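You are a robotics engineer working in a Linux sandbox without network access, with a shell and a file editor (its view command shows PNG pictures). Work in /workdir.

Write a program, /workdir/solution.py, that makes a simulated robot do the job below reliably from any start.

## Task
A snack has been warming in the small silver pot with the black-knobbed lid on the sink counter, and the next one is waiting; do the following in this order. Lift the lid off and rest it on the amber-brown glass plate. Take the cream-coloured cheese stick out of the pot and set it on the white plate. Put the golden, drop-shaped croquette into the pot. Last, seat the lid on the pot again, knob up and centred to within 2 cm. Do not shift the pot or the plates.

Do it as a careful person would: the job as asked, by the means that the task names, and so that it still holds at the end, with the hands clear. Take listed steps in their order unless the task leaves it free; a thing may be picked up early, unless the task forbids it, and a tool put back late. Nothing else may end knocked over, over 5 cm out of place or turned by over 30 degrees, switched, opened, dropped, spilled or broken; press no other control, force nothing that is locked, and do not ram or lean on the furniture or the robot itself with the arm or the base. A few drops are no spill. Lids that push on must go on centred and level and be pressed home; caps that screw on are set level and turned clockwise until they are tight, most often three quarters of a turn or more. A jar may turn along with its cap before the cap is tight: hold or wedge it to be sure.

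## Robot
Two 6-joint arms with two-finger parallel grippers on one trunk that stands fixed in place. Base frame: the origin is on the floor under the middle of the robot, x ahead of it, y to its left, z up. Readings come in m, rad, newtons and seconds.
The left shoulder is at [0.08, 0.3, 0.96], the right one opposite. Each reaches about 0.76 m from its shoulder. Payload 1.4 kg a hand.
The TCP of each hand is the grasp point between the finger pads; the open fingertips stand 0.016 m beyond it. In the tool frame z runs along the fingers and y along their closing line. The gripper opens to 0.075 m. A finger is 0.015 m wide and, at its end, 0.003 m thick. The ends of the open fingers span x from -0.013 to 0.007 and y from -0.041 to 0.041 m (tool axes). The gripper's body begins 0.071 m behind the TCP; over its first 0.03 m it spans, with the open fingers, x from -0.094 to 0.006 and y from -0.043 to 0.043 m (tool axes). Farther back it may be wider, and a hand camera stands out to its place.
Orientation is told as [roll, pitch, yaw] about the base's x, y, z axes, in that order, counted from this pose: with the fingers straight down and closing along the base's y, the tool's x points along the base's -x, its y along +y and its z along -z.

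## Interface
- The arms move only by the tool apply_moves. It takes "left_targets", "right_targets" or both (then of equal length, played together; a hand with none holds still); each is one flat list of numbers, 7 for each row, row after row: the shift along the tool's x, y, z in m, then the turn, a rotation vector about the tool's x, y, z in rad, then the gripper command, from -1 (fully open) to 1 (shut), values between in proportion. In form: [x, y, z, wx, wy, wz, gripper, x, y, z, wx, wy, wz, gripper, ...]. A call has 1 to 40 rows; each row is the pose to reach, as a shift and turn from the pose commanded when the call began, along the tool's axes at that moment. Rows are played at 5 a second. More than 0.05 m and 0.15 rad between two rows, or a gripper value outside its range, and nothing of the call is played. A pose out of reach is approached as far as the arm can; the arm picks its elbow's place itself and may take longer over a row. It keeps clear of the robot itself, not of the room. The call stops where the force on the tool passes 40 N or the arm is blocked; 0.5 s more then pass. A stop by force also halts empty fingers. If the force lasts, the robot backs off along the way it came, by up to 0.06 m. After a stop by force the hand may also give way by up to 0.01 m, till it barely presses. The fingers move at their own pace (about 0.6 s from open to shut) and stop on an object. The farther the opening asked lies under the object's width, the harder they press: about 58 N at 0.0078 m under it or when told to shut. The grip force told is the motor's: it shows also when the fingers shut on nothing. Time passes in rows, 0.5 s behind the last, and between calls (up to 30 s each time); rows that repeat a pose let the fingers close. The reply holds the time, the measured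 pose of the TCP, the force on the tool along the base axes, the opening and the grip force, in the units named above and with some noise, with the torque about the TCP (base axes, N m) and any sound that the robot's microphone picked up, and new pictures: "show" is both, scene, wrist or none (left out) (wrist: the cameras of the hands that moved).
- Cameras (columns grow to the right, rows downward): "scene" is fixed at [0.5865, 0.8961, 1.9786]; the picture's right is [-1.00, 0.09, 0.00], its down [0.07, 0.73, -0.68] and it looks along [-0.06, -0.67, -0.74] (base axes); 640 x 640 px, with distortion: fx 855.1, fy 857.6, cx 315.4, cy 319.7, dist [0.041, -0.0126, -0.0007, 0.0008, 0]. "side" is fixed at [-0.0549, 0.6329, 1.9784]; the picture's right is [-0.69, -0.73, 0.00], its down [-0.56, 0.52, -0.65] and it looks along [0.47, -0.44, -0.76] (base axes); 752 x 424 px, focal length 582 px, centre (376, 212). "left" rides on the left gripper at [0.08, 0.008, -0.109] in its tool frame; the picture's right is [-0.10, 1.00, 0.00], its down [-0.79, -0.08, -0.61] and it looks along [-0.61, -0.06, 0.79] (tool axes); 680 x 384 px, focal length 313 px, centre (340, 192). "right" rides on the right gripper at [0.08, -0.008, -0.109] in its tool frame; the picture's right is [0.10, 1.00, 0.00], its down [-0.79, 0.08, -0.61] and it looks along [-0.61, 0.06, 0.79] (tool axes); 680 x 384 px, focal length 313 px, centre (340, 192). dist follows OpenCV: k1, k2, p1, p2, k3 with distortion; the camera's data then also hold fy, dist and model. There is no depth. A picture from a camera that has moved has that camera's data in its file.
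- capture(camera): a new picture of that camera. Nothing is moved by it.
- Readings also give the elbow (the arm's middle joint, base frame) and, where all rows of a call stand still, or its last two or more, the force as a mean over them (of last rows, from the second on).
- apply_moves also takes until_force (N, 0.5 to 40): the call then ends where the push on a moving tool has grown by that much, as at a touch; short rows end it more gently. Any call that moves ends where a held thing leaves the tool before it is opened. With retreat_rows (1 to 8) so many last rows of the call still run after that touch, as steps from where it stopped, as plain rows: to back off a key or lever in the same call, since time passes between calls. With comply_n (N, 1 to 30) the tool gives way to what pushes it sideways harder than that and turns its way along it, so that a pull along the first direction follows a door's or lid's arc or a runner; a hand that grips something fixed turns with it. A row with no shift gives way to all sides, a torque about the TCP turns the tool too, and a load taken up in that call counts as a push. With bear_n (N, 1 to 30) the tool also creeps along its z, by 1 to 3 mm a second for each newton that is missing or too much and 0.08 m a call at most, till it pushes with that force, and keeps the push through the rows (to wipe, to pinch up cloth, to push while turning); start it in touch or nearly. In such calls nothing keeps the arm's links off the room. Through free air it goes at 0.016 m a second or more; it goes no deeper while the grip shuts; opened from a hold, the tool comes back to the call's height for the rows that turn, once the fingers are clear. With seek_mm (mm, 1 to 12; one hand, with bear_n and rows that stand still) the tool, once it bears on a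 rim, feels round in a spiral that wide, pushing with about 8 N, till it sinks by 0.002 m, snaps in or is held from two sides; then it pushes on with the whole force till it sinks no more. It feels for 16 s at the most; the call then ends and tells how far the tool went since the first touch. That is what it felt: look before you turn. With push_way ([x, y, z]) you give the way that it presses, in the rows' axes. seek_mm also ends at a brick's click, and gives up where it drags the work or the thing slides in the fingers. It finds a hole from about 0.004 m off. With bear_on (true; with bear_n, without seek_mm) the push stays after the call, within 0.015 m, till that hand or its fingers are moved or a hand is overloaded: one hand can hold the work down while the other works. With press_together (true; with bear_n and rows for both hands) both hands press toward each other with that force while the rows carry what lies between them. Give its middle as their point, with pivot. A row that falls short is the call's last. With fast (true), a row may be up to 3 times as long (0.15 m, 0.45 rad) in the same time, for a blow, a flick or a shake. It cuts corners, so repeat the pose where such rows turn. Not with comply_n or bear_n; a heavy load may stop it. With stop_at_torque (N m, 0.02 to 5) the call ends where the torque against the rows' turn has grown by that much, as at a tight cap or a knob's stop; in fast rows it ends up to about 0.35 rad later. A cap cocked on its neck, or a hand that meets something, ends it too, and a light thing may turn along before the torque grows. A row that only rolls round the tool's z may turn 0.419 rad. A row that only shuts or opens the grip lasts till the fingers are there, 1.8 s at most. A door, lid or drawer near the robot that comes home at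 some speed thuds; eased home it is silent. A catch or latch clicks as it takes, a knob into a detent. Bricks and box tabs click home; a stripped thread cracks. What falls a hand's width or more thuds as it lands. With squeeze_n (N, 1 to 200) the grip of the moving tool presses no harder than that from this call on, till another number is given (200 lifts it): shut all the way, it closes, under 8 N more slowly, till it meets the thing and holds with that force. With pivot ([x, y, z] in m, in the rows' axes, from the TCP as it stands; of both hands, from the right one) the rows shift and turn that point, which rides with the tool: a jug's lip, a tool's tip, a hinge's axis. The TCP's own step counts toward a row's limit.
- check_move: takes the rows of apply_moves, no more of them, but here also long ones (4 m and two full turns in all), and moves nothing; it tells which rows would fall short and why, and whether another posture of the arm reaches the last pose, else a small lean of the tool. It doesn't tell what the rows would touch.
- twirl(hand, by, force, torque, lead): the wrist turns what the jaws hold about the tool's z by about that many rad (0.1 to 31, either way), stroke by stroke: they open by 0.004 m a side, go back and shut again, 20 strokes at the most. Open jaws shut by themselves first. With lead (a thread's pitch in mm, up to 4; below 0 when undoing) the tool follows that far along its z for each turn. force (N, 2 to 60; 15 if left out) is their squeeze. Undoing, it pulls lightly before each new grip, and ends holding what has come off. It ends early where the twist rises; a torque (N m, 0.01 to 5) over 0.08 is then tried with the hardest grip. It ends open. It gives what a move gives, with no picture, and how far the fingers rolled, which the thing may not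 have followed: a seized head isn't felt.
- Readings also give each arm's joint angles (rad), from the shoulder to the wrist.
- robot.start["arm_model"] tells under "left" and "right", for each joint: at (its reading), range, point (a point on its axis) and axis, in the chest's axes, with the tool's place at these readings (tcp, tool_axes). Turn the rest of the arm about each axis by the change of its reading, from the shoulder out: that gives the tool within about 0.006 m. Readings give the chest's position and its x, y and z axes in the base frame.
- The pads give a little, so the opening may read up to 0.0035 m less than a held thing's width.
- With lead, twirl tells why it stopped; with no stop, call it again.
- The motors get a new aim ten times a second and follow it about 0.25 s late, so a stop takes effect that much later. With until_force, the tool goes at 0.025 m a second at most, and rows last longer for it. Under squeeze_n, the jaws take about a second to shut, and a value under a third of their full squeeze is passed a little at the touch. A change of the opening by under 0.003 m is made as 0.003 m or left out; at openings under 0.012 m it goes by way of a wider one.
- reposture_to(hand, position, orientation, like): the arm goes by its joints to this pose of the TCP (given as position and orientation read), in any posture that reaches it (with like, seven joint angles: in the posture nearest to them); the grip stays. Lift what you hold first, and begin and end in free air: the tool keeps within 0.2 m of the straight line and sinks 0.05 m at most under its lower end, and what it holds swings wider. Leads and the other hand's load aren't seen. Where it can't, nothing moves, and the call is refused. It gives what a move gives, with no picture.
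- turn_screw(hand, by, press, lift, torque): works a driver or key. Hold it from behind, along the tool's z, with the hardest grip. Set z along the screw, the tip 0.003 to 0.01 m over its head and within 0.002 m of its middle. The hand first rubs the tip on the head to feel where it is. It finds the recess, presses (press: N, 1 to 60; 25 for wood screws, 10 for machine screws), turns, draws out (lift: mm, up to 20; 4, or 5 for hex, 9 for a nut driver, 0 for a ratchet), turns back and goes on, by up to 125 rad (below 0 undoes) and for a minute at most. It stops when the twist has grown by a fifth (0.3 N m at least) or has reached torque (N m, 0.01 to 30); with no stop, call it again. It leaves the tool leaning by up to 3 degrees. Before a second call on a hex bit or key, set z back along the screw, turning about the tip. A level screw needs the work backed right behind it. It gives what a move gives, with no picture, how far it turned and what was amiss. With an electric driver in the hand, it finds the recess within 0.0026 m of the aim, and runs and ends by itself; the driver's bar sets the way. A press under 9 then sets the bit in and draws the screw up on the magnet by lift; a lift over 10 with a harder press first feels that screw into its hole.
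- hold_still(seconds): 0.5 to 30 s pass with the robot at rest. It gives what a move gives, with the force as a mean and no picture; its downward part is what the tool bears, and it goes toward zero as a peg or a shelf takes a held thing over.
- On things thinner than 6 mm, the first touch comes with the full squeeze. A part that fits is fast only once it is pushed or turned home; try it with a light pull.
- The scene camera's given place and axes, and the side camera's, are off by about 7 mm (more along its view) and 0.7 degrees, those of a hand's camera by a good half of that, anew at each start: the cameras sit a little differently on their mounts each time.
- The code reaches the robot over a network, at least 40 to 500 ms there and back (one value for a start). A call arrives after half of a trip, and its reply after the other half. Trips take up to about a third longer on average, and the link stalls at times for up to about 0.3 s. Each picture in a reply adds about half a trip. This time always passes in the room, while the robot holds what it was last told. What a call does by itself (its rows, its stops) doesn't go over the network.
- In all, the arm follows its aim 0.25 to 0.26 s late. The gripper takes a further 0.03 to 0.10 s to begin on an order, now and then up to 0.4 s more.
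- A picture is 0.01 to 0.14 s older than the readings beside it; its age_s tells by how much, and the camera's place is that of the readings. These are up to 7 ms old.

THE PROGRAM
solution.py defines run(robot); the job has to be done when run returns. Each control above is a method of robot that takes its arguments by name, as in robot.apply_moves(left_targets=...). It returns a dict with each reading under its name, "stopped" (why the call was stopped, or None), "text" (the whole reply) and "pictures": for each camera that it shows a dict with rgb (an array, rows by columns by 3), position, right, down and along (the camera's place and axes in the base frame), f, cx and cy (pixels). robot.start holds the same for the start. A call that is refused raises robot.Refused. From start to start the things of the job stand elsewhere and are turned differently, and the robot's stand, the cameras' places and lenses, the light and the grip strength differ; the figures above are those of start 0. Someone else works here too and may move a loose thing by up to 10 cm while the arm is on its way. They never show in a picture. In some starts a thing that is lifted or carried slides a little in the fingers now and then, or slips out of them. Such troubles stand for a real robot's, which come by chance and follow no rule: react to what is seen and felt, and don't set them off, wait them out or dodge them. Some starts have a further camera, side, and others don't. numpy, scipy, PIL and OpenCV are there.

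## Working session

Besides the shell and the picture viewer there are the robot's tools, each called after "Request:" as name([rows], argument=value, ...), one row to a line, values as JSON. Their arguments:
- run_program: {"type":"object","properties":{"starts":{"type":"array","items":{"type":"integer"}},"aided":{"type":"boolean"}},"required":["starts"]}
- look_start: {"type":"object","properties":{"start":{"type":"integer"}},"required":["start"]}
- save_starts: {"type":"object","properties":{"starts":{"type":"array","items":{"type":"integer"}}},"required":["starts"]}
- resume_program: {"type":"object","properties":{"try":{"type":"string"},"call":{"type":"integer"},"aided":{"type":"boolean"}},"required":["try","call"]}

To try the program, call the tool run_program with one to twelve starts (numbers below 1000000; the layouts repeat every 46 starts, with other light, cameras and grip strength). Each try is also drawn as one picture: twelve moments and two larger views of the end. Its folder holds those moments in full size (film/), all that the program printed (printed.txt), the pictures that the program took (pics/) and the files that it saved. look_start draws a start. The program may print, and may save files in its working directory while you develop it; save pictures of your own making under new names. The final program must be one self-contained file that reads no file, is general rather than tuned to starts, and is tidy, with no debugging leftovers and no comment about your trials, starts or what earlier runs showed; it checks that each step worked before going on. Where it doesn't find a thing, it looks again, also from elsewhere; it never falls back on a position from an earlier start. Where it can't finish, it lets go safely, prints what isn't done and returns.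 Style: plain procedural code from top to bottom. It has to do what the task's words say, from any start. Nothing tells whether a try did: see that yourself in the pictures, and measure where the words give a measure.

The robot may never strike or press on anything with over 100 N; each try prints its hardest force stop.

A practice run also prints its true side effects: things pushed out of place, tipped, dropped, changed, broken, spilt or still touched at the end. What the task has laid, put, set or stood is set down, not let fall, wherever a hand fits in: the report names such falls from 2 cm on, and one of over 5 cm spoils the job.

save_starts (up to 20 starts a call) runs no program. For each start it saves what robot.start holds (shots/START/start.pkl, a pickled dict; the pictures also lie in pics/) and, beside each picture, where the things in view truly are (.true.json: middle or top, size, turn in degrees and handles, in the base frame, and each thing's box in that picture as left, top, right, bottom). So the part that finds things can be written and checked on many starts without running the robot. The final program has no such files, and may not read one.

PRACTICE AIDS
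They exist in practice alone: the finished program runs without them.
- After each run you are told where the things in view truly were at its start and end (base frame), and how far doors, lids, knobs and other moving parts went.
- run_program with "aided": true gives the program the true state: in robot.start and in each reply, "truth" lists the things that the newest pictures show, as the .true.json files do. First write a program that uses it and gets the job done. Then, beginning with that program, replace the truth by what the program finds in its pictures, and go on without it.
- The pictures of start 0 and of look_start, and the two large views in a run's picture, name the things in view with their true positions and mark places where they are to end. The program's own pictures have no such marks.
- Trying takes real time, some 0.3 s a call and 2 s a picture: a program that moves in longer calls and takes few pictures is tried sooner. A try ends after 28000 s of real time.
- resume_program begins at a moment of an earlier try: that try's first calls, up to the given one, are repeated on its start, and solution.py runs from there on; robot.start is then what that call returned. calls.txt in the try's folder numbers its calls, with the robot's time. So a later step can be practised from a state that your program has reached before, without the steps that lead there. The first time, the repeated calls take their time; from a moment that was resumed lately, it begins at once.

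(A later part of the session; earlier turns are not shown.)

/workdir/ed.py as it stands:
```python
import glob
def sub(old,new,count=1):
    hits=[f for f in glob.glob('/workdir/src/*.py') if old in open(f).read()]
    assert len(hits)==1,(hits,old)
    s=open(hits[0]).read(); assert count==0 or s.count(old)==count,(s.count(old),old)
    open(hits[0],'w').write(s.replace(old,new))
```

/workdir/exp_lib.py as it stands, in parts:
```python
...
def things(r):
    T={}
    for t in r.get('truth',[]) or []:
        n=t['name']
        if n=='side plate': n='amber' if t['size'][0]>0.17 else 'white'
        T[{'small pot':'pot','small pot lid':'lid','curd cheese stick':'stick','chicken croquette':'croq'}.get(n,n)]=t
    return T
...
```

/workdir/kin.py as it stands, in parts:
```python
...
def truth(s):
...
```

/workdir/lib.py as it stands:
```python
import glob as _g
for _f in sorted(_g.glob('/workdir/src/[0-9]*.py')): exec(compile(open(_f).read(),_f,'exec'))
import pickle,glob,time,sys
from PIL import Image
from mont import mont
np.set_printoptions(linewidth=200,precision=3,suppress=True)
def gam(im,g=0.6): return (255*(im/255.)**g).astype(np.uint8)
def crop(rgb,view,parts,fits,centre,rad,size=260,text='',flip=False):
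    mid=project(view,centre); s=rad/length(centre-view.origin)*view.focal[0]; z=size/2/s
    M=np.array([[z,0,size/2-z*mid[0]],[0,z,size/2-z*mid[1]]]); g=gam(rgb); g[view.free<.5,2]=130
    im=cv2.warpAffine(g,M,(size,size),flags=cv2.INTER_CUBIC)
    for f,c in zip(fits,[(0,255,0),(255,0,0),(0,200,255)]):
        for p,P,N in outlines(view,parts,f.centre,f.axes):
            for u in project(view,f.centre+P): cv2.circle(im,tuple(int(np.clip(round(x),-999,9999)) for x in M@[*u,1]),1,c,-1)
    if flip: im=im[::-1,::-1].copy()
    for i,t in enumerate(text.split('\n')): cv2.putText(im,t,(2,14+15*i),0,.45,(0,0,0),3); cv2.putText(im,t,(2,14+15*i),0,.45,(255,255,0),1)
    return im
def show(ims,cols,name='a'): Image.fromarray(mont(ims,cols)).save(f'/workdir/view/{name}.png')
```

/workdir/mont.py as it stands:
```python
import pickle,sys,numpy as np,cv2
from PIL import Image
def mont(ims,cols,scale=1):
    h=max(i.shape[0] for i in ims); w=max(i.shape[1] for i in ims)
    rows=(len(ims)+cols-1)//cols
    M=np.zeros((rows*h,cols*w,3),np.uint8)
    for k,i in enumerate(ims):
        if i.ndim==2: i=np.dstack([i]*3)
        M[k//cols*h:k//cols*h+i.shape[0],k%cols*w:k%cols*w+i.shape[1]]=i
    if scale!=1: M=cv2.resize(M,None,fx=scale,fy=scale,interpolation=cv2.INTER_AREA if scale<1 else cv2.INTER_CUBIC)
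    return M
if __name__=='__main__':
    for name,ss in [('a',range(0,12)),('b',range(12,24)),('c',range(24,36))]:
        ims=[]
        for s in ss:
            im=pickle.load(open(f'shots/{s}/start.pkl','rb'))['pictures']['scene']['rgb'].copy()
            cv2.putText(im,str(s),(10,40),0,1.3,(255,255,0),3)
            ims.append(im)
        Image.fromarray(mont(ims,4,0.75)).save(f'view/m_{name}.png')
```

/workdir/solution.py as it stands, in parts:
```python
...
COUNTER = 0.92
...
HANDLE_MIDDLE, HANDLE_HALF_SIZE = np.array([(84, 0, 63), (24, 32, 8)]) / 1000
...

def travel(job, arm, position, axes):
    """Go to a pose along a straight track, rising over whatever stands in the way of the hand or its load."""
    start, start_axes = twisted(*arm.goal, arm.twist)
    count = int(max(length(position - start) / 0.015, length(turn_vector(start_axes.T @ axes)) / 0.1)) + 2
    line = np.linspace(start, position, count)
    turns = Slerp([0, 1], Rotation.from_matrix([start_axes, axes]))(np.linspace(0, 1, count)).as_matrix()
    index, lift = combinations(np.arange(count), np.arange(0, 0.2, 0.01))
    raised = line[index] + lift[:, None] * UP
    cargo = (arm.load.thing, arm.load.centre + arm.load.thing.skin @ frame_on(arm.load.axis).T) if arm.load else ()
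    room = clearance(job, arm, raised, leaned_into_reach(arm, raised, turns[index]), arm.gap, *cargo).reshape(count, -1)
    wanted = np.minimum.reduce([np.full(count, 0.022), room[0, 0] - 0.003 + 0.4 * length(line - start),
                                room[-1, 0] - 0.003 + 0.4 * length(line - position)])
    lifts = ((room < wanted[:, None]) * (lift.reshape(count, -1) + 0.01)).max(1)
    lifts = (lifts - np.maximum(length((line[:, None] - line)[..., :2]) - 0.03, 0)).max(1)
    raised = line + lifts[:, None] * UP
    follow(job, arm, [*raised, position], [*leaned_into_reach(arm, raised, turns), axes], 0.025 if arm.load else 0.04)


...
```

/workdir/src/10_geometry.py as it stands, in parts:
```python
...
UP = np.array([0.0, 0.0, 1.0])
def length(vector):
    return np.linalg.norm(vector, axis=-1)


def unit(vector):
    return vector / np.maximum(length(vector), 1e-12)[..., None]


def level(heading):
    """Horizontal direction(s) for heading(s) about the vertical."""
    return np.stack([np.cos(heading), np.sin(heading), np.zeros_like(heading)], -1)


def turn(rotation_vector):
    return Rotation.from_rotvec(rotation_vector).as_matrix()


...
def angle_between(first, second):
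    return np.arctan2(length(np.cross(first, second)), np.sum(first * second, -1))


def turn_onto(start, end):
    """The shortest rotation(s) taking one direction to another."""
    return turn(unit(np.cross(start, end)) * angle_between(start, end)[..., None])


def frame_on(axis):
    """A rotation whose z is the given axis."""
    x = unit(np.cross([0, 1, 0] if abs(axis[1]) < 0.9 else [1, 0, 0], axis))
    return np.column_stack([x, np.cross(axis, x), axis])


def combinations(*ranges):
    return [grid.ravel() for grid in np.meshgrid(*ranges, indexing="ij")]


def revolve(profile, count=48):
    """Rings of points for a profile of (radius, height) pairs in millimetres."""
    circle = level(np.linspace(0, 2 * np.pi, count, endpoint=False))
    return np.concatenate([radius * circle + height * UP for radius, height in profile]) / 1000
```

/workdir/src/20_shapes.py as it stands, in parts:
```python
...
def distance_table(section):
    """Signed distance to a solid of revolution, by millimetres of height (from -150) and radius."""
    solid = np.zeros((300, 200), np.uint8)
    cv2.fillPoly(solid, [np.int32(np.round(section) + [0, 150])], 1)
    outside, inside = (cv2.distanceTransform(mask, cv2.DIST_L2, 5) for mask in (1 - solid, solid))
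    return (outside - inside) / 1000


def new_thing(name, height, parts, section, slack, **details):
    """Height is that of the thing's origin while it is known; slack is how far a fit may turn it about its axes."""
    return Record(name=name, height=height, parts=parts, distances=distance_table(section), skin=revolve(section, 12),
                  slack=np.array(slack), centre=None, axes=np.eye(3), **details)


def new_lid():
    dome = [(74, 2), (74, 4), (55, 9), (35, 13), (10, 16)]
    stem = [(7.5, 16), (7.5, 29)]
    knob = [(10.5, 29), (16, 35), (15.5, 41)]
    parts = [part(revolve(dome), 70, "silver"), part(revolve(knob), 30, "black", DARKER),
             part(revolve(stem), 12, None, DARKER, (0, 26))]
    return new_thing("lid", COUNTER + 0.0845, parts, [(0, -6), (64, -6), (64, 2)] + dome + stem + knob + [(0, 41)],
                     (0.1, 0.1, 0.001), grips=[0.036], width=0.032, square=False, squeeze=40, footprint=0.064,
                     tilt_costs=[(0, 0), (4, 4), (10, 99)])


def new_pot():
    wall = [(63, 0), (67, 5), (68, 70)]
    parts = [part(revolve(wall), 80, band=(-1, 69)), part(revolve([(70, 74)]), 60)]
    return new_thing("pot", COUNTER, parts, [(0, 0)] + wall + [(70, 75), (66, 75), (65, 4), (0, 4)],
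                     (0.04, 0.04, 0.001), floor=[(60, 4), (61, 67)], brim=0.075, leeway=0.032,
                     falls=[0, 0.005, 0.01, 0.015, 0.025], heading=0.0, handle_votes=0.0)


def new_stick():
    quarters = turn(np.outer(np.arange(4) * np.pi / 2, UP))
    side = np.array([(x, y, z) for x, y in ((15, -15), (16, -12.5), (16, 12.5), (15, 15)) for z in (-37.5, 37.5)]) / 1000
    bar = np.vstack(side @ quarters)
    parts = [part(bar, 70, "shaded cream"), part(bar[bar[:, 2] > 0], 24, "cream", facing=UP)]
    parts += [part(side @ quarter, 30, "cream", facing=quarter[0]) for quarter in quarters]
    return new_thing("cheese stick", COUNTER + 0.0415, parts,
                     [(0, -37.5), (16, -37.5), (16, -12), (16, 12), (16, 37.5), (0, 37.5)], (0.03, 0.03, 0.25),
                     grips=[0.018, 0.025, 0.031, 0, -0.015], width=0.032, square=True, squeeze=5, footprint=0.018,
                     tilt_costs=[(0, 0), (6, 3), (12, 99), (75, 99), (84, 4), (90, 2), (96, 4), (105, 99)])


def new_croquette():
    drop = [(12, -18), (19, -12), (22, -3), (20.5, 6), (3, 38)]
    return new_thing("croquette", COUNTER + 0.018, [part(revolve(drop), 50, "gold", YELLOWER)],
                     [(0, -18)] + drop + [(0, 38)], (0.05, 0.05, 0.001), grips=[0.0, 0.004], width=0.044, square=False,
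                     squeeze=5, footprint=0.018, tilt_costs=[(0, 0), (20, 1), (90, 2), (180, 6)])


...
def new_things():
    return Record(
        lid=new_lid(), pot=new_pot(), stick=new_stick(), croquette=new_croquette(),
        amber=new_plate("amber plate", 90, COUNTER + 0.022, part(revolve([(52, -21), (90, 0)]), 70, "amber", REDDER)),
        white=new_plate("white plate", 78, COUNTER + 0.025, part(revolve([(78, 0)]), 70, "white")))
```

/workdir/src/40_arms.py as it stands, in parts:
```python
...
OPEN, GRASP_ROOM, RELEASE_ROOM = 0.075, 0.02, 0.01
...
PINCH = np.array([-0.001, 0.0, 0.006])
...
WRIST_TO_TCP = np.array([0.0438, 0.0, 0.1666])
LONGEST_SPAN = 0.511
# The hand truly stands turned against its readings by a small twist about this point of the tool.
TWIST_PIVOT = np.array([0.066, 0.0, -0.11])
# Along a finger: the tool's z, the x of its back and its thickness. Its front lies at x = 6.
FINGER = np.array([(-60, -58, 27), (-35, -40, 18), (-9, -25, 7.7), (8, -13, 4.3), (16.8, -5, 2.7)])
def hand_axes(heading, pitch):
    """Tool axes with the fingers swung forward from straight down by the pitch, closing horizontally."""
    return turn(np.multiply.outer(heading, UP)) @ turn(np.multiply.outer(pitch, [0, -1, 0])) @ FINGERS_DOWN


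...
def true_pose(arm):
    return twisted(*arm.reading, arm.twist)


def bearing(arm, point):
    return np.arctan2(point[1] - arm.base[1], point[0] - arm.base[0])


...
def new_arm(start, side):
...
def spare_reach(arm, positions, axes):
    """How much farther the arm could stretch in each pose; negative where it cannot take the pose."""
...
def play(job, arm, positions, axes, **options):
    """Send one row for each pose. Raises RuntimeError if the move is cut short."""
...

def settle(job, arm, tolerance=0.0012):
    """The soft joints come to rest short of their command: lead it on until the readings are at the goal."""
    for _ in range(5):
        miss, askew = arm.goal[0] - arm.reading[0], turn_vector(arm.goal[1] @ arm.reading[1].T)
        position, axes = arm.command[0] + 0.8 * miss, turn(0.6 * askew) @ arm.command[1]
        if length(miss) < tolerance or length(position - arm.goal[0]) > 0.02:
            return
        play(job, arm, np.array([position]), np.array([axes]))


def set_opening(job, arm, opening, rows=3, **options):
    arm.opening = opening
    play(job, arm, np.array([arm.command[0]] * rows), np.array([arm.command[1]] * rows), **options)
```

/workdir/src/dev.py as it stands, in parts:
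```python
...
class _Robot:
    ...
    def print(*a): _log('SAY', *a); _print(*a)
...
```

```bash
cd /workdir && cp -r src src_old && python - <<'E'
from ed import sub
import re
# ---- geometry
sub('''def revolve(profile''','''def stances(*groups):
    """Ways to stand or lie, from groups of (tilt, span of headings, step between headings) in degrees."""
    return [turn(heading * UP) @ turn([0, tilt, 0])
            for tilt, span, step in np.radians(groups) for heading in np.arange(0, span - step / 2, step)]


def revolve(profile''')
sub('''    """Height is that of the thing's origin while it is known; slack is how far a fit may turn it about its axes."""
    return Record(name=name, height=height, parts=parts, distances=distance_table(section), skin=revolve(section, 12),
                  slack=np.array(slack), centre=None, axes=np.eye(3), **details)''',
'''    """Height is that of the thing's origin until it is handled; slack is how far a fit may turn it about its axes."""
    return Record(name=name, height=height, parts=parts, distances=distance_table(section), skin=revolve(section, 12),
                  slack=np.array(slack), upright=stances(upright), stances=stances(upright, *fallen),
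                  centre=None, axes=np.eye(3), lost=True, handled=False, **details)''')
sub('def new_thing(name, height, parts, section, slack, **details):','def new_thing(name, height, parts, section, slack, upright=(0, 1, 1), fallen=(), **details):')
sub('''(0.1, 0.1, 0.001), grips=[0.036], width=0.032, square=False, squeeze=40, footprint=0.064,
                     tilt_costs=''','''(0.1, 0.1, 0.001), fallen=[(17, 360, 45), (35, 360, 30)],
                     grips=[0.036], width=0.032, square=False, squeeze=40, tilt_costs=''')
sub('''grips=[0.018, 0.025, 0.031, 0, -0.015], width=0.032, square=True, squeeze=5, footprint=0.018,''',
'''upright=(0, 90, 22.5), fallen=[(90, 180, 15)],
                     grips=[0.018, 0.025, 0.031, 0, -0.018], width=0.032, square=True, squeeze=5,''')
sub('''(0.05, 0.05, 0.001), grips=[0.0, 0.004], width=0.044, square=False,
                     squeeze=5, footprint=0.018, tilt''','''(0.05, 0.05, 0.001), fallen=[(60, 360, 30), (115, 360, 30)],
                     grips=[0.0, 0.004], width=0.044, square=False, squeeze=5, tilt''')
sub("falls=[0, 0.005, 0.01, 0.015, 0.025]","falls=[0, 0.005, 0.01, 0.015, 0.022, 0.032]")
# ---- arms
s=open('src/40_arms.py').read()
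a=s.index('def settle'); b=s.index('def set_opening')
s=s[:a]+'''def settle(job, arm, position):
    """The soft joints stick short of their command: lead it on in small pulses until the hand is at the position."""
    axes = arm.goal[1]
    goal = position - (true_pose(arm)[0] - arm.reading[0])
    arm.goal, lead = (goal, axes), arm.command[0] - goal
    for _ in range(7):
        miss = goal - arm.reading[0]
        last, lead = lead, np.clip(lead + 0.85 * miss, *LEAD_LIMITS)
        if length((lead - last) * [1, 1, 0.7]) < 0.001:
            return
        play(job, arm, goal + np.outer([1, 1, 0.5], lead), np.array([axes] * 3))


'''+s[b:]
s=s.replace("LONGEST_SPAN = 0.511\n","LONGEST_SPAN = 0.511\nLEAD_LIMITS = (-0.008, -0.008, -0.008), (0.008, 0.008, 0.018)\n")
open('src/40_arms.py','w').write(s)
E
cat > src/50_planning.py <<'E'
# ---------------------------------------------------------------------------------------------- planning

COST_LIMIT = 45.0


def distance_to(thing, points):
    local = (points - thing.centre) @ thing.axes
    height, radius = 1000 * local[..., 2] + 150.5, 1000 * np.hypot(local[..., 0], local[..., 1])
    return thing.distances[np.int32(np.clip(height, 0, 299)), np.int32(np.minimum(radius, 199))]


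def distance_to_handles(pot, points):
    beyond = abs(abs((points - pot.centre) @ turn(pot.heading * UP)) - HANDLE_MIDDLE) - HANDLE_HALF_SIZE
    return length(np.maximum(beyond, 0))


def finger_edges(gap, heights):
    """Points on the three long edges of each finger, in the tool's frame."""
    back, thickness = (np.interp(heights, FINGER[:, 0], FINGER[:, column]) for column in (1, 2))
    front, inside = np.full(len(heights), 6), np.full(len(heights), 500 * gap)
    edges = np.vstack([np.column_stack([x, y, heights])
                       for x, y in ((front, inside), (front, inside + thickness), (back, inside))]) / 1000
    return [edges, edges * [1, -1, 1]]


def hand_spheres(arm, gap):
    """Centres and radii of spheres that stand for the fingers, the hand's front, and the camera on its stalk."""
    camera = arm.lens_origin - 0.006 * arm.lens_axes[2]
    groups = [(np.vstack(finger_edges(gap, np.linspace(-60, 16.8, 14))), 0.0),
              (np.column_stack(combinations([-0.012], [-0.03, 0, 0.03], np.arange(-0.22, -0.07, 0.02))), 0.02),
              (np.linspace(camera * [0, 1, 1], camera, 6), 0.008), (camera[None], 0.018)]
    return np.vstack([centres for centres, _ in groups]), np.concatenate([[r] * len(centres) for centres, r in groups])


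def clearance(job, arm, positions, axes, gaps, carried=None, cargo=np.zeros((0, 3))):
    """For each pose, the least distance from the hand and its cargo points to the counter and the things on it."""
    shut, radii = hand_spheres(arm, 0.0)
    spreads = hand_spheres(arm, 1.0)[0] - shut
    points = positions[:, None] + np.vstack([shut, cargo]) @ axes.transpose(0, 2, 1)
    points[:, :len(shut)] += np.reshape(gaps, (-1, 1, 1)) * spreads @ axes.transpose(0, 2, 1)
    points[:, :len(shut), 2] += 0.004 * (shut[:, 2] > -0.01)  # the fingertips may come close to a floor
    room = points[..., 2] - COUNTER
    for thing in vars(job.things).values():
        if thing.centre is not None and thing is not carried and length(positions - thing.centre).min() < 0.36:
            room = np.minimum(room, distance_to(thing, points))
            if thing is job.things.pot:
                room = np.minimum(room, distance_to_handles(thing, points))
    return (room - np.append(radii, np.zeros(len(cargo)))).min(1)


def cheapest_pose(job, arm, positions, axes, gaps, costs, carried=None, limit=COST_LIMIT):
    """The pose that best combines its own cost, room to spare and an easy stretch; None if none is under the limit."""
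    spare = spare_reach(arm, positions, axes)
    possible = (spare > 0) & (positions[:, 2] + axes[:, 2] @ arm.lens_origin > COUNTER + 0.015)
    costs = np.where(possible, costs + (np.maximum(0.016 - spare, 0) / 0.01) ** 2, np.inf)
    gaps, order, best = np.broadcast_to(gaps, len(costs)), np.argsort(costs), None
    for first in range(0, len(order), 200):
        batch = order[first:first + 200]
        batch = batch[costs[batch] < limit]
        if not len(batch):
            break
        room = clearance(job, arm, positions[batch], axes[batch], gaps[batch], carried)
        totals = np.where(room > 0.002, costs[batch] + (np.maximum(0.012 - room, 0) / 0.004) ** 2, np.inf)
        if totals.min() < limit:
            limit, index = totals.min(), batch[totals.argmin()]
            best = Record(arm=arm, position=positions[index], axes=axes[index], gap=gaps[index], cost=limit)
    return best


def rolled_hands(heading, swerves, pitches, rolls):
    """Tool axes for all combinations of these angles in degrees, with a cost for the awkward ones."""
    swerves, pitches, rolls = np.radians(combinations(swerves, pitches, rolls))
    return hand_axes(heading + swerves, pitches) @ turn(np.outer(rolls, UP)), (swerves / 0.4) ** 2 + (rolls / 0.8) ** 2


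def grasp_options(job, arm, thing):
    """For each pitch and each place along the thing, the best grasp that closes about across its axis."""
    axis = thing.axes[:, 2]
    for pitch in range(12, 90, 4):
        axes, costs = rolled_hands(bearing(arm, thing.centre), range(-48, 49, 6), [pitch], range(-100, 101, 5))
        closing = abs(axes[..., 1] @ thing.axes)
        across = closing[:, 2] < 0.5
        axes, costs, closing = axes[across], costs[across], closing[across]
        widths = thing.width * (0.2 + 0.8 * closing.sum(1) if thing.square else 1 + closing[:, 2])
        costs += ((pitch - 30) / 45) ** 2 + (closing[:, 2] / 0.15) ** 2 + (widths - thing.width) / 0.008
        for rank, grip_at in enumerate(thing.grips):
            grasp = cheapest_pose(job, arm, thing.centre + grip_at * axis - axes @ PINCH, axes,
                                  np.minimum(widths + GRASP_ROOM, OPEN),
                                  costs + 0.3 * rank * abs(axis[2]) + 60 * abs(grip_at) * length(axis[:2]))
            if grasp:
                yield Record(grip_at=grip_at, **vars(grasp))


def load_of(thing, position, axes, gap):
    """The thing as it lies in the frame of a tool with this pose."""
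    return Record(thing=thing, centre=(thing.centre - position) @ axes, axes=axes.T @ thing.axes, gap=gap)


def plan_placing(job, arm, load, target, limit=COST_LIMIT):
    """The best pose of the hand in which its load rests on the target, or hangs as near over it as the hand allows."""
    thing, outward, axis = load.thing, bearing(arm, target.centre), load.axes[:, 2]
    free, costs = rolled_hands(outward, range(-40, 41, 8), range(10, 90, 4), [-80, -40, 0, 40, 80])
    pointing = free @ axis
    squared = unit(np.where(abs(pointing[:, 2:]) > 0.7, pointing * UP, pointing * [1, 1, 0]))
    close = angle_between(pointing, squared) < 0.4
    axes = np.concatenate([free, (turn_onto(pointing, squared) @ free)[close]])
    tilts = np.degrees(angle_between(axes @ axis, UP))
    costs = np.append(costs, costs[close]) + np.interp(tilts, *np.transpose(thing.tilt_costs))
    cheap = np.argsort(costs)[:np.sum(costs < limit)]
    distinct = cheap[np.unique(np.round(axes[cheap] / 0.04).reshape(-1, 9), axis=0, return_index=True)[1]]
    axes, costs = axes[distinct], costs[distinct]

    ring = target.leeway * level(outward + np.arange(8) * np.pi / 4)
    spots, falls = np.vstack([np.zeros(3), ring / 2, ring]), np.array(target.falls)
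    if thing is job.things.lid:
        spots, falls = spots[:1], falls[:1]
    skins = thing.skin @ load.axes.T @ axes.transpose(0, 2, 1) + spots[:, None, None]
    floor = np.interp(1000 * np.hypot(skins[..., 0], skins[..., 1]), *np.transpose(target.floor)) / 1000
    heights = (floor - skins[..., 2]).max(-1)
    fall, spot, way = combinations(falls, range(len(spots)), range(len(axes)))
    perched = heights[spot, way] - heights[0, way]
    costs = costs[way] + (length(spots[spot]) / 0.028) ** 2 + ((fall + perched) / 0.008) ** 2
    positions = target.centre + spots[spot] + np.outer(heights[spot, way] + fall, UP) - (axes @ load.centre)[way]
    cheap = costs < limit
    return cheapest_pose(job, arm, positions[cheap], axes[way[cheap]], load.gap + RELEASE_ROOM, costs[cheap], thing, limit)


def plan_grasp(job, arms, thing, target):
    """The grasp that serves best both to take the thing and to set it down on the target."""
    options = sorted((grasp for arm in arms for grasp in grasp_options(job, arm, thing)), key=lambda grasp: grasp.cost)
    best = None
    for limit in (COST_LIMIT / 6, COST_LIMIT / 3, COST_LIMIT):
        for grasp in options:
            load = load_of(thing, grasp.position, grasp.axes, grasp.gap - GRASP_ROOM)
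            placing = grasp.cost < limit and plan_placing(job, grasp.arm, load, target, limit - grasp.cost)
            if placing:
                best, limit = grasp, grasp.cost + placing.cost
        if best:
            return best
    raise RuntimeError(f"no way to take the {thing.name} to the {target.name}")


E
python - <<'E'
s=open('/workdir/src_old/50_planning.py').read()
s=s[s.index('def travel'):].replace("arm.load.thing.skin @ frame_on(arm.load.axis).T","arm.load.thing.skin @ arm.load.axes.T")
open('/workdir/src/50_planning.py','a').write(s)
E
cat > t_plan.py <<'E'
from lib import *
from kin import truth
from multiprocessing import Pool
def setup(s):
    st=pickle.load(open(f'shots/{s}/start.pkl','rb')); T=truth(s)
    job=Record(robot=None,things=new_things(),arms=[new_arm(st,x) for x in ('left','right')]); th=job.things
    y=np.radians(T['pot']['yaw']); th.pot.heading=y; th.stick.axes=turn(y*UP)
    T.setdefault('stick',{'centre':list(np.array(T['pot']['centre'])+.02*level(y+np.pi/2))})
    for n,t in vars(th).items(): t.centre=np.array(list(T[n[:4] if n=='croquette' else n]['centre'][:2])+[t.height])
    return job
def desc(g): return 'p%2.0f r%3.0f'%(np.degrees(np.arccos(-g.axes[2,2])),np.degrees(np.arcsin(g.axes[2,1])))
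def one(s):
    job=setup(s); th=job.things; row=[]; t0=time.time()
    for a,b in ((th.lid,th.amber),(th.stick,th.white),(th.croquette,th.pot),(th.lid,th.pot)):
        try:
            g=plan_grasp(job,job.arms,a,b); L=load_of(a,g.position,g.axes,g.gap-GRASP_ROOM); p=plan_placing(job,g.arm,L,b)
            c1=clearance(job,g.arm,g.position[None],g.axes[None],g.gap)[0]; c2=clearance(job,g.arm,p.position[None],p.axes[None],p.gap,a)[0]
            a.centre,a.axes=p.position+p.axes@L.centre,p.axes@L.axes
            if a is th.lid: row.append('%s c%4.1f/%4.1f'%(g.arm.side[0],g.cost,p.cost)); continue
            row.append('%s %s/%s g%2.0f w%2.0f c%4.1f/%4.1f r%2.0f/%2.0f off%2.0f t%2.0f z%3.0f'%(g.arm.side[0],desc(g),desc(p),g.grip_at*1000,g.gap*1000,g.cost,p.cost,c1*1000,c2*1000,1000*length((a.centre-b.centre)[:2]),np.degrees(angle_between(a.axes[:,2],UP)),1000*(a.centre[2]+(a.skin@a.axes.T)[:,2].min()-.92)))
        except RuntimeError as e: row.append('%-62s'%'NONE'); a.centre=b.centre+.02*UP
    return '%2d '%s+' | '.join(row)+' %.1fs'%(time.time()-t0)
if __name__=='__main__':
    with Pool(2) as P: print('\n'.join(P.map(one,[int(x) for x in sys.argv[1:]] or range(36),1)))
E
OMP_NUM_THREADS=1 python t_plan.py
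```

```text
multiprocessing.pool.RemoteTraceback: 
"""
Traceback (most recent call last):
  File "/workdir/t_plan.py", line 16, in one
    g=plan_grasp(job,job.arms,a,b); L=load_of(a,g.position,g.axes,g.gap-GRASP_ROOM); p=plan_placing(job,g.arm,L,b)
  File "/workdir/src/50_planning.py", line 135, in plan_grasp
    placing = grasp.cost < limit and plan_placing(job, grasp.arm, load, target, limit - grasp.cost)
                                     ~~~~~~~~~~~~^^^^^^^^^^^^^^^^^^^^^^^^^^^^^^^^^^^^^^^^^^^^^^^^^^
  File "/workdir/src/50_planning.py", line 121, in plan_placing
    perched = heights[spot, way] - heights[0, way]
              ~~~~~~~^^^^^^^^^^^
IndexError: arrays used as indices must be of integer (or boolean) type
"""

The above exception was the direct cause of the following exception:

Traceback (most recent call last):
  File "/workdir/t_plan.py", line 24, in <module>
    with Pool(2) as P: print('\n'.join(P.map(one,[int(x) for x in sys.argv[1:]] or range(36),1)))
                                       ~~~~~^^^^^^^^^^^^^^^^^^^^^^^^^^^^^^^^^^^^^^^^^^^^^^^^^^^
IndexError: arrays used as indices must be of integer (or boolean) type
```

```bash
cd /workdir && python - <<'E'
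from ed import sub
sub('''    cheap = np.argsort(costs)[:np.sum(costs < limit)]
''','''    cheap = np.argsort(costs)[:max(np.sum(costs < limit), 1)]
''')
E
OMP_NUM_THREADS=1 python t_plan.py
```

```text
 0 r c 0.6/ 0.0 | l p64 r  9/p64 r  9 g31 w62 c 6.1/ 0.5 r 6/39 off20 t 0 z 10 | l p52 r  0/p52 r -0 g 4 w64 c 0.8/ 3.4 r10/ 7 off32 t 0 z  9 | r c 0.6/ 0.0 4.3s
 1 r c 0.4/ 0.0 | l p52 r  0/p52 r -0 g31 w53 c 3.7/ 0.3 r 8/60 off 0 t 0 z 10 | r p44 r  0/p44 r -0 g 4 w64 c 0.6/ 3.2 r10/ 7 off32 t 0 z  4 | r c 0.4/ 0.0 4.3s
 2 r c 0.4/ 0.0 | l p52 r  0/p52 r -0 g31 w52 c 3.6/ 0.0 r 8/60 off 0 t 0 z 10 | r p40 r  0/p42 r  0 g 4 w64 c 0.6/ 1.8 r10/ 9 off32 t 2 z  4 | r c 0.3/ 0.0 2.9s
 3 r c 0.3/ 0.0 | r p52 r  4/p52 r  4 g31 w57 c 2.4/ 0.0 r 9/59 off 0 t 0 z 10 | r p12 r  0/p10 r  0 g 0 w64 c 0.4/ 0.2 r10/11 off 0 t 2 z  4 | r c 0.3/ 0.0 1.2s
 4 r c 0.4/ 0.0 | l p44 r  3/p44 r  3 g31 w64 c 2.8/ 0.2 r10/58 off 0 t 0 z 10 | l p40 r  0/p42 r  0 g 4 w64 c 0.6/ 2.1 r10/10 off32 t 2 z  4 | r c 0.3/ 0.0 2.3s
 5 r c 0.7/ 0.0 | l p60 r  4/p60 r  4 g31 w54 c 3.7/ 1.5 r 8/48 off20 t 0 z 10 | l p44 r  0/p58 r  0 g 4 w64 c 0.6/ 8.0 r10/ 3 off32 t14 z  9 | r c 0.6/ 0.0 13.2s
 6 r c 0.6/ 0.0 | l p48 r  4/p48 r  4 g31 w64 c 3.3/ 0.0 r 8/58 off 0 t 0 z 10 | l p52 r  0/p52 r -0 g 4 w64 c 0.8/ 3.4 r10/ 7 off32 t 0 z  9 | r c 0.6/ 0.0 4.1s
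 7 r c 0.4/ 0.0 | l p56 r  8/p56 r  8 g31 w65 c 4.4/ 0.0 r 8/27 off 0 t 0 z 10 | r p52 r  0/p38 r  0 g 4 w64 c 0.8/ 2.6 r10/ 8 off16 t14 z  9 | r c 0.3/ 0.0 5.9s
 8 r c 0.3/ 0.0 | l p44 r  3/p44 r  3 g31 w64 c 3.0/ 0.2 r 9/58 off 0 t 0 z 10 | r p36 r  0/p34 r  0 g 4 w64 c 1.0/ 1.3 r10/ 9 off16 t 2 z  9 | r c 0.3/ 0.0 2.7s
 9 r c 0.4/ 0.0 | l p48 r  4/p48 r  4 g31 w64 c 3.4/ 0.0 r 8/58 off 0 t 0 z 10 | l p40 r  0/p50 r  0 g 4 w64 c 0.6/ 3.3 r10/ 8 off32 t10 z  9 | r c 0.3/ 0.0 3.5s
10 r c 0.3/ 0.0 | l p44 r  3/p44 r  3 g31 w64 c 2.7/ 0.0 r10/58 off 0 t 0 z 10 | r p44 r  0/p14 r  0 g 0 w64 c 0.5/ 1.1 r 9/12 off 0 t30 z  4 | r c 0.3/ 0.0 4.1s
11 r c 0.5/ 0.0 | l p48 r  4/p48 r  4 g31 w64 c 3.5/ 0.0 r 8/58 off 0 t 0 z 10 | l p48 r  0/p54 r  0 g 4 w64 c 0.7/ 3.7 r10/ 7 off32 t 6 z  9 | r c 0.4/ 0.0 4.5s
12 r c 0.4/ 0.0 | l p48 r  4/p48 r  4 g31 w64 c 3.7/ 0.0 r 8/58 off 0 t 0 z 10 | r p36 r  0/p38 r  0 g 4 w64 c 0.5/ 3.3 r10/ 6 off16 t 2 z  9 | r c 0.3/ 0.0 4.6s
13 r c 0.6/ 0.0 | l p48 r  0/p48 r  0 g31 w53 c 2.4/ 0.2 r 9/39 off 0 t 0 z 10 | l p40 r  0/p42 r  0 g 4 w64 c 0.6/ 2.1 r10/ 9 off32 t 2 z  4 | r c 0.6/ 0.0 1.8s
14 r c 0.3/ 0.0 | r p76 r  5/p76 r  5 g31 w59 c 9.2/ 3.6 r 2/14 off40 t 0 z 15 | r p36 r  0/p30 r  0 g 4 w64 c 0.5/ 2.1 r10/ 7 off 0 t 6 z  9 | r c 0.3/ 0.0 2.9s
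15 r c 0.4/ 0.0 | l p60 r  9/p60 r  9 g31 w64 c 5.5/ 1.3 r 7/49 off20 t 0 z 10 | r p40 r  0/p40 r -0 g 4 w64 c 0.6/ 4.1 r10/ 7 off16 t 0 z 14 | r c 0.4/ 0.0 5.2s
16 l c 0.3/ 0.0 | l p36 r  0/p36 r -0 g31 w56 c 1.8/ 0.0 r11/60 off 0 t 0 z 10 | l p12 r  0/p10 r  0 g 0 w64 c 0.4/ 0.2 r10/11 off 0 t 2 z  4 | l c 0.3/ 0.0 1.0s
17 r c 0.3/ 0.0 | l p56 r  8/p56 r  8 g31 w65 c 4.5/ 0.5 r 8/55 off20 t 0 z 10 | r p32 r  0/p32 r  0 g 4 w64 c 0.5/ 1.1 r10/11 off16 t 0 z  9 | r c 0.3/ 0.0 2.1s
18 r c 0.3/ 0.0 | l p44 r  3/p44 r  3 g31 w62 c 3.0/ 0.0 r 9/58 off 0 t 0 z 10 | r p24 r  0/p24 r  0 g 4 w64 c 0.6/ 0.3 r10/13 off16 t 0 z  4 | r c 0.3/ 0.0 1.9s
19 r c 0.4/ 0.0 | l p60 r  4/p60 r  4 g31 w54 c 4.5/ 0.7 r 8/48 off20 t 0 z 10 | r p52 r  0/p42 r  0 g 4 w64 c 2.5/ 2.4 r10/10 off32 t10 z  9 | r c 0.3/ 0.0 6.8s
20 r c 0.6/ 0.0 | l p48 r  0/p48 r  0 g31 w53 c 2.7/ 0.0 r 9/60 off 0 t 0 z 10 | l p40 r  0/p50 r  0 g 4 w64 c 0.6/ 3.3 r10/ 8 off32 t10 z  9 | r c 0.6/ 0.0 3.5s
21 r c 0.3/ 0.0 | l p48 r  4/p48 r  4 g31 w64 c 3.3/ 0.0 r 8/58 off 0 t 0 z 10 | r p32 r  0/p32 r -0 g 4 w64 c 0.5/ 0.9 r10/11 off16 t 0 z  9 | r c 0.3/ 0.0 2.5s
22 r c 0.6/ 0.0 | l p48 r  4/p48 r  4 g31 w64 c 3.2/ 0.0 r 8/44 off 0 t 0 z 10 | l p48 r  0/p54 r  0 g 4 w64 c 0.7/ 3.7 r10/ 7 off32 t 6 z  9 | r c 0.6/ 0.0 4.0s
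23 r c 0.8/ 0.0 | l p64 r  9/p64 r  9 g31 w56 c 4.6/ 0.6 r 9/26 off20 t 0 z 10 | l p48 r  0/p46 r  0 g 4 w64 c 0.7/ 5.1 r10/ 5 off32 t 2 z  4 | r c 0.8/ 0.0 6.2s
24 r c 0.3/ 0.0 | l p44 r  3/p44 r  3 g31 w64 c 2.7/ 0.3 r10/58 off 0 t 0 z 10 | l p32 r  0/p32 r  0 g 4 w64 c 0.5/ 0.8 r10/11 off16 t 0 z  9 | r c 0.3/ 0.0 1.7s
25 r c 0.3/ 0.0 | l p44 r  3/p44 r  3 g31 w64 c 3.1/ 0.0 r 9/58 off 0 t 0 z 10 | l p28 r  0/p28 r -0 g 4 w64 c 0.5/ 0.4 r10/11 off16 t 0 z  4 | r c 0.3/ 0.0 1.6s
26 r c 0.5/ 0.0 | l p52 r  8/p52 r  8 g31 w65 c 3.9/ 0.5 r 9/55 off20 t 0 z 10 | l p44 r  0/p44 r -0 g 4 w64 c 0.6/ 2.3 r10/ 9 off32 t 0 z  9 | r c 0.5/ 0.0 2.6s
27 r c 0.5/ 0.0 | l p60 r  9/p60 r  9 g31 w64 c 5.0/ 0.3 r 7/49 off 0 t 0 z 10 | r p52 r  0/p46 r  0 g 4 w64 c 1.7/ 3.1 r10/ 9 off32 t 6 z  9 | r c 0.5/ 0.0 4.5s
28 r c 0.4/ 0.0 | l p40 r  0/p40 r  0 g31 w54 c 2.4/ 0.0 r10/60 off 0 t 0 z 10 | l p40 r  0/p40 r -0 g 4 w64 c 0.6/ 1.6 r10/10 off32 t 0 z  4 | r c 0.4/ 0.0 1.6s
29 r c 0.4/ 0.0 | l p52 r  8/p52 r  8 g31 w66 c 3.9/ 0.0 r 9/56 off 0 t 0 z 10 | l p48 r  0/p48 r  0 g 4 w64 c 0.7/ 3.0 r10/ 7 off32 t 0 z  9 | r c 0.4/ 0.0 3.0s
30 l c 0.4/ 0.1 | l p32 r  0/p32 r -0 g31 w62 c 2.2/ 0.0 r10/60 off 0 t 0 z 10 | l p16 r  0/p16 r -0 g 4 w64 c 0.6/ 0.0 r10/12 off 0 t 0 z  4 | l c 0.5/ 0.0 1.1s
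31 r c 0.8/ 0.0 | NONE                                                           | l p48 r  0/p70 r-68 g 4 w64 c 0.7/12.9 r10/ 2 off16 t70 z 14 | r c 0.8/ 0.0 8.3s
32 r c 0.4/ 0.0 | l p48 r  4/p48 r  4 g31 w63 c 3.3/ 0.5 r 8/53 off20 t 0 z 10 | l p40 r  0/p42 r  0 g 4 w64 c 0.6/ 2.1 r10/10 off32 t 2 z  4 | r c 0.3/ 0.0 2.5s
33 r c 0.6/ 0.0 | l p64 r  4/p64 r  4 g31 w64 c 8.0/ 0.0 r 4/38 off 0 t 0 z 10 | l p48 r  0/p70 r 68 g 4 w64 c 0.7/12.9 r10/ 2 off16 t70 z 14 | r c 0.6/ 0.0 14.0s
34 r c 0.5/ 0.0 | l p48 r  4/p48 r  4 g31 w63 c 3.2/ 0.0 r 8/58 off 0 t 0 z 10 | r p44 r  0/p46 r  0 g 4 w64 c 0.6/ 2.6 r10/ 9 off32 t 2 z  9 | r c 0.4/ 0.0 3.8s
35 r c 0.5/ 0.0 | l p52 r  0/p52 r -0 g31 w54 c 3.6/ 0.0 r 7/23 off 0 t 0 z 10 | l p52 r  0/p52 r  0 g 4 w64 c 0.8/ 3.3 r10/ 7 off32 t 0 z  9 | r c 0.5/ 0.0 3.9s
```

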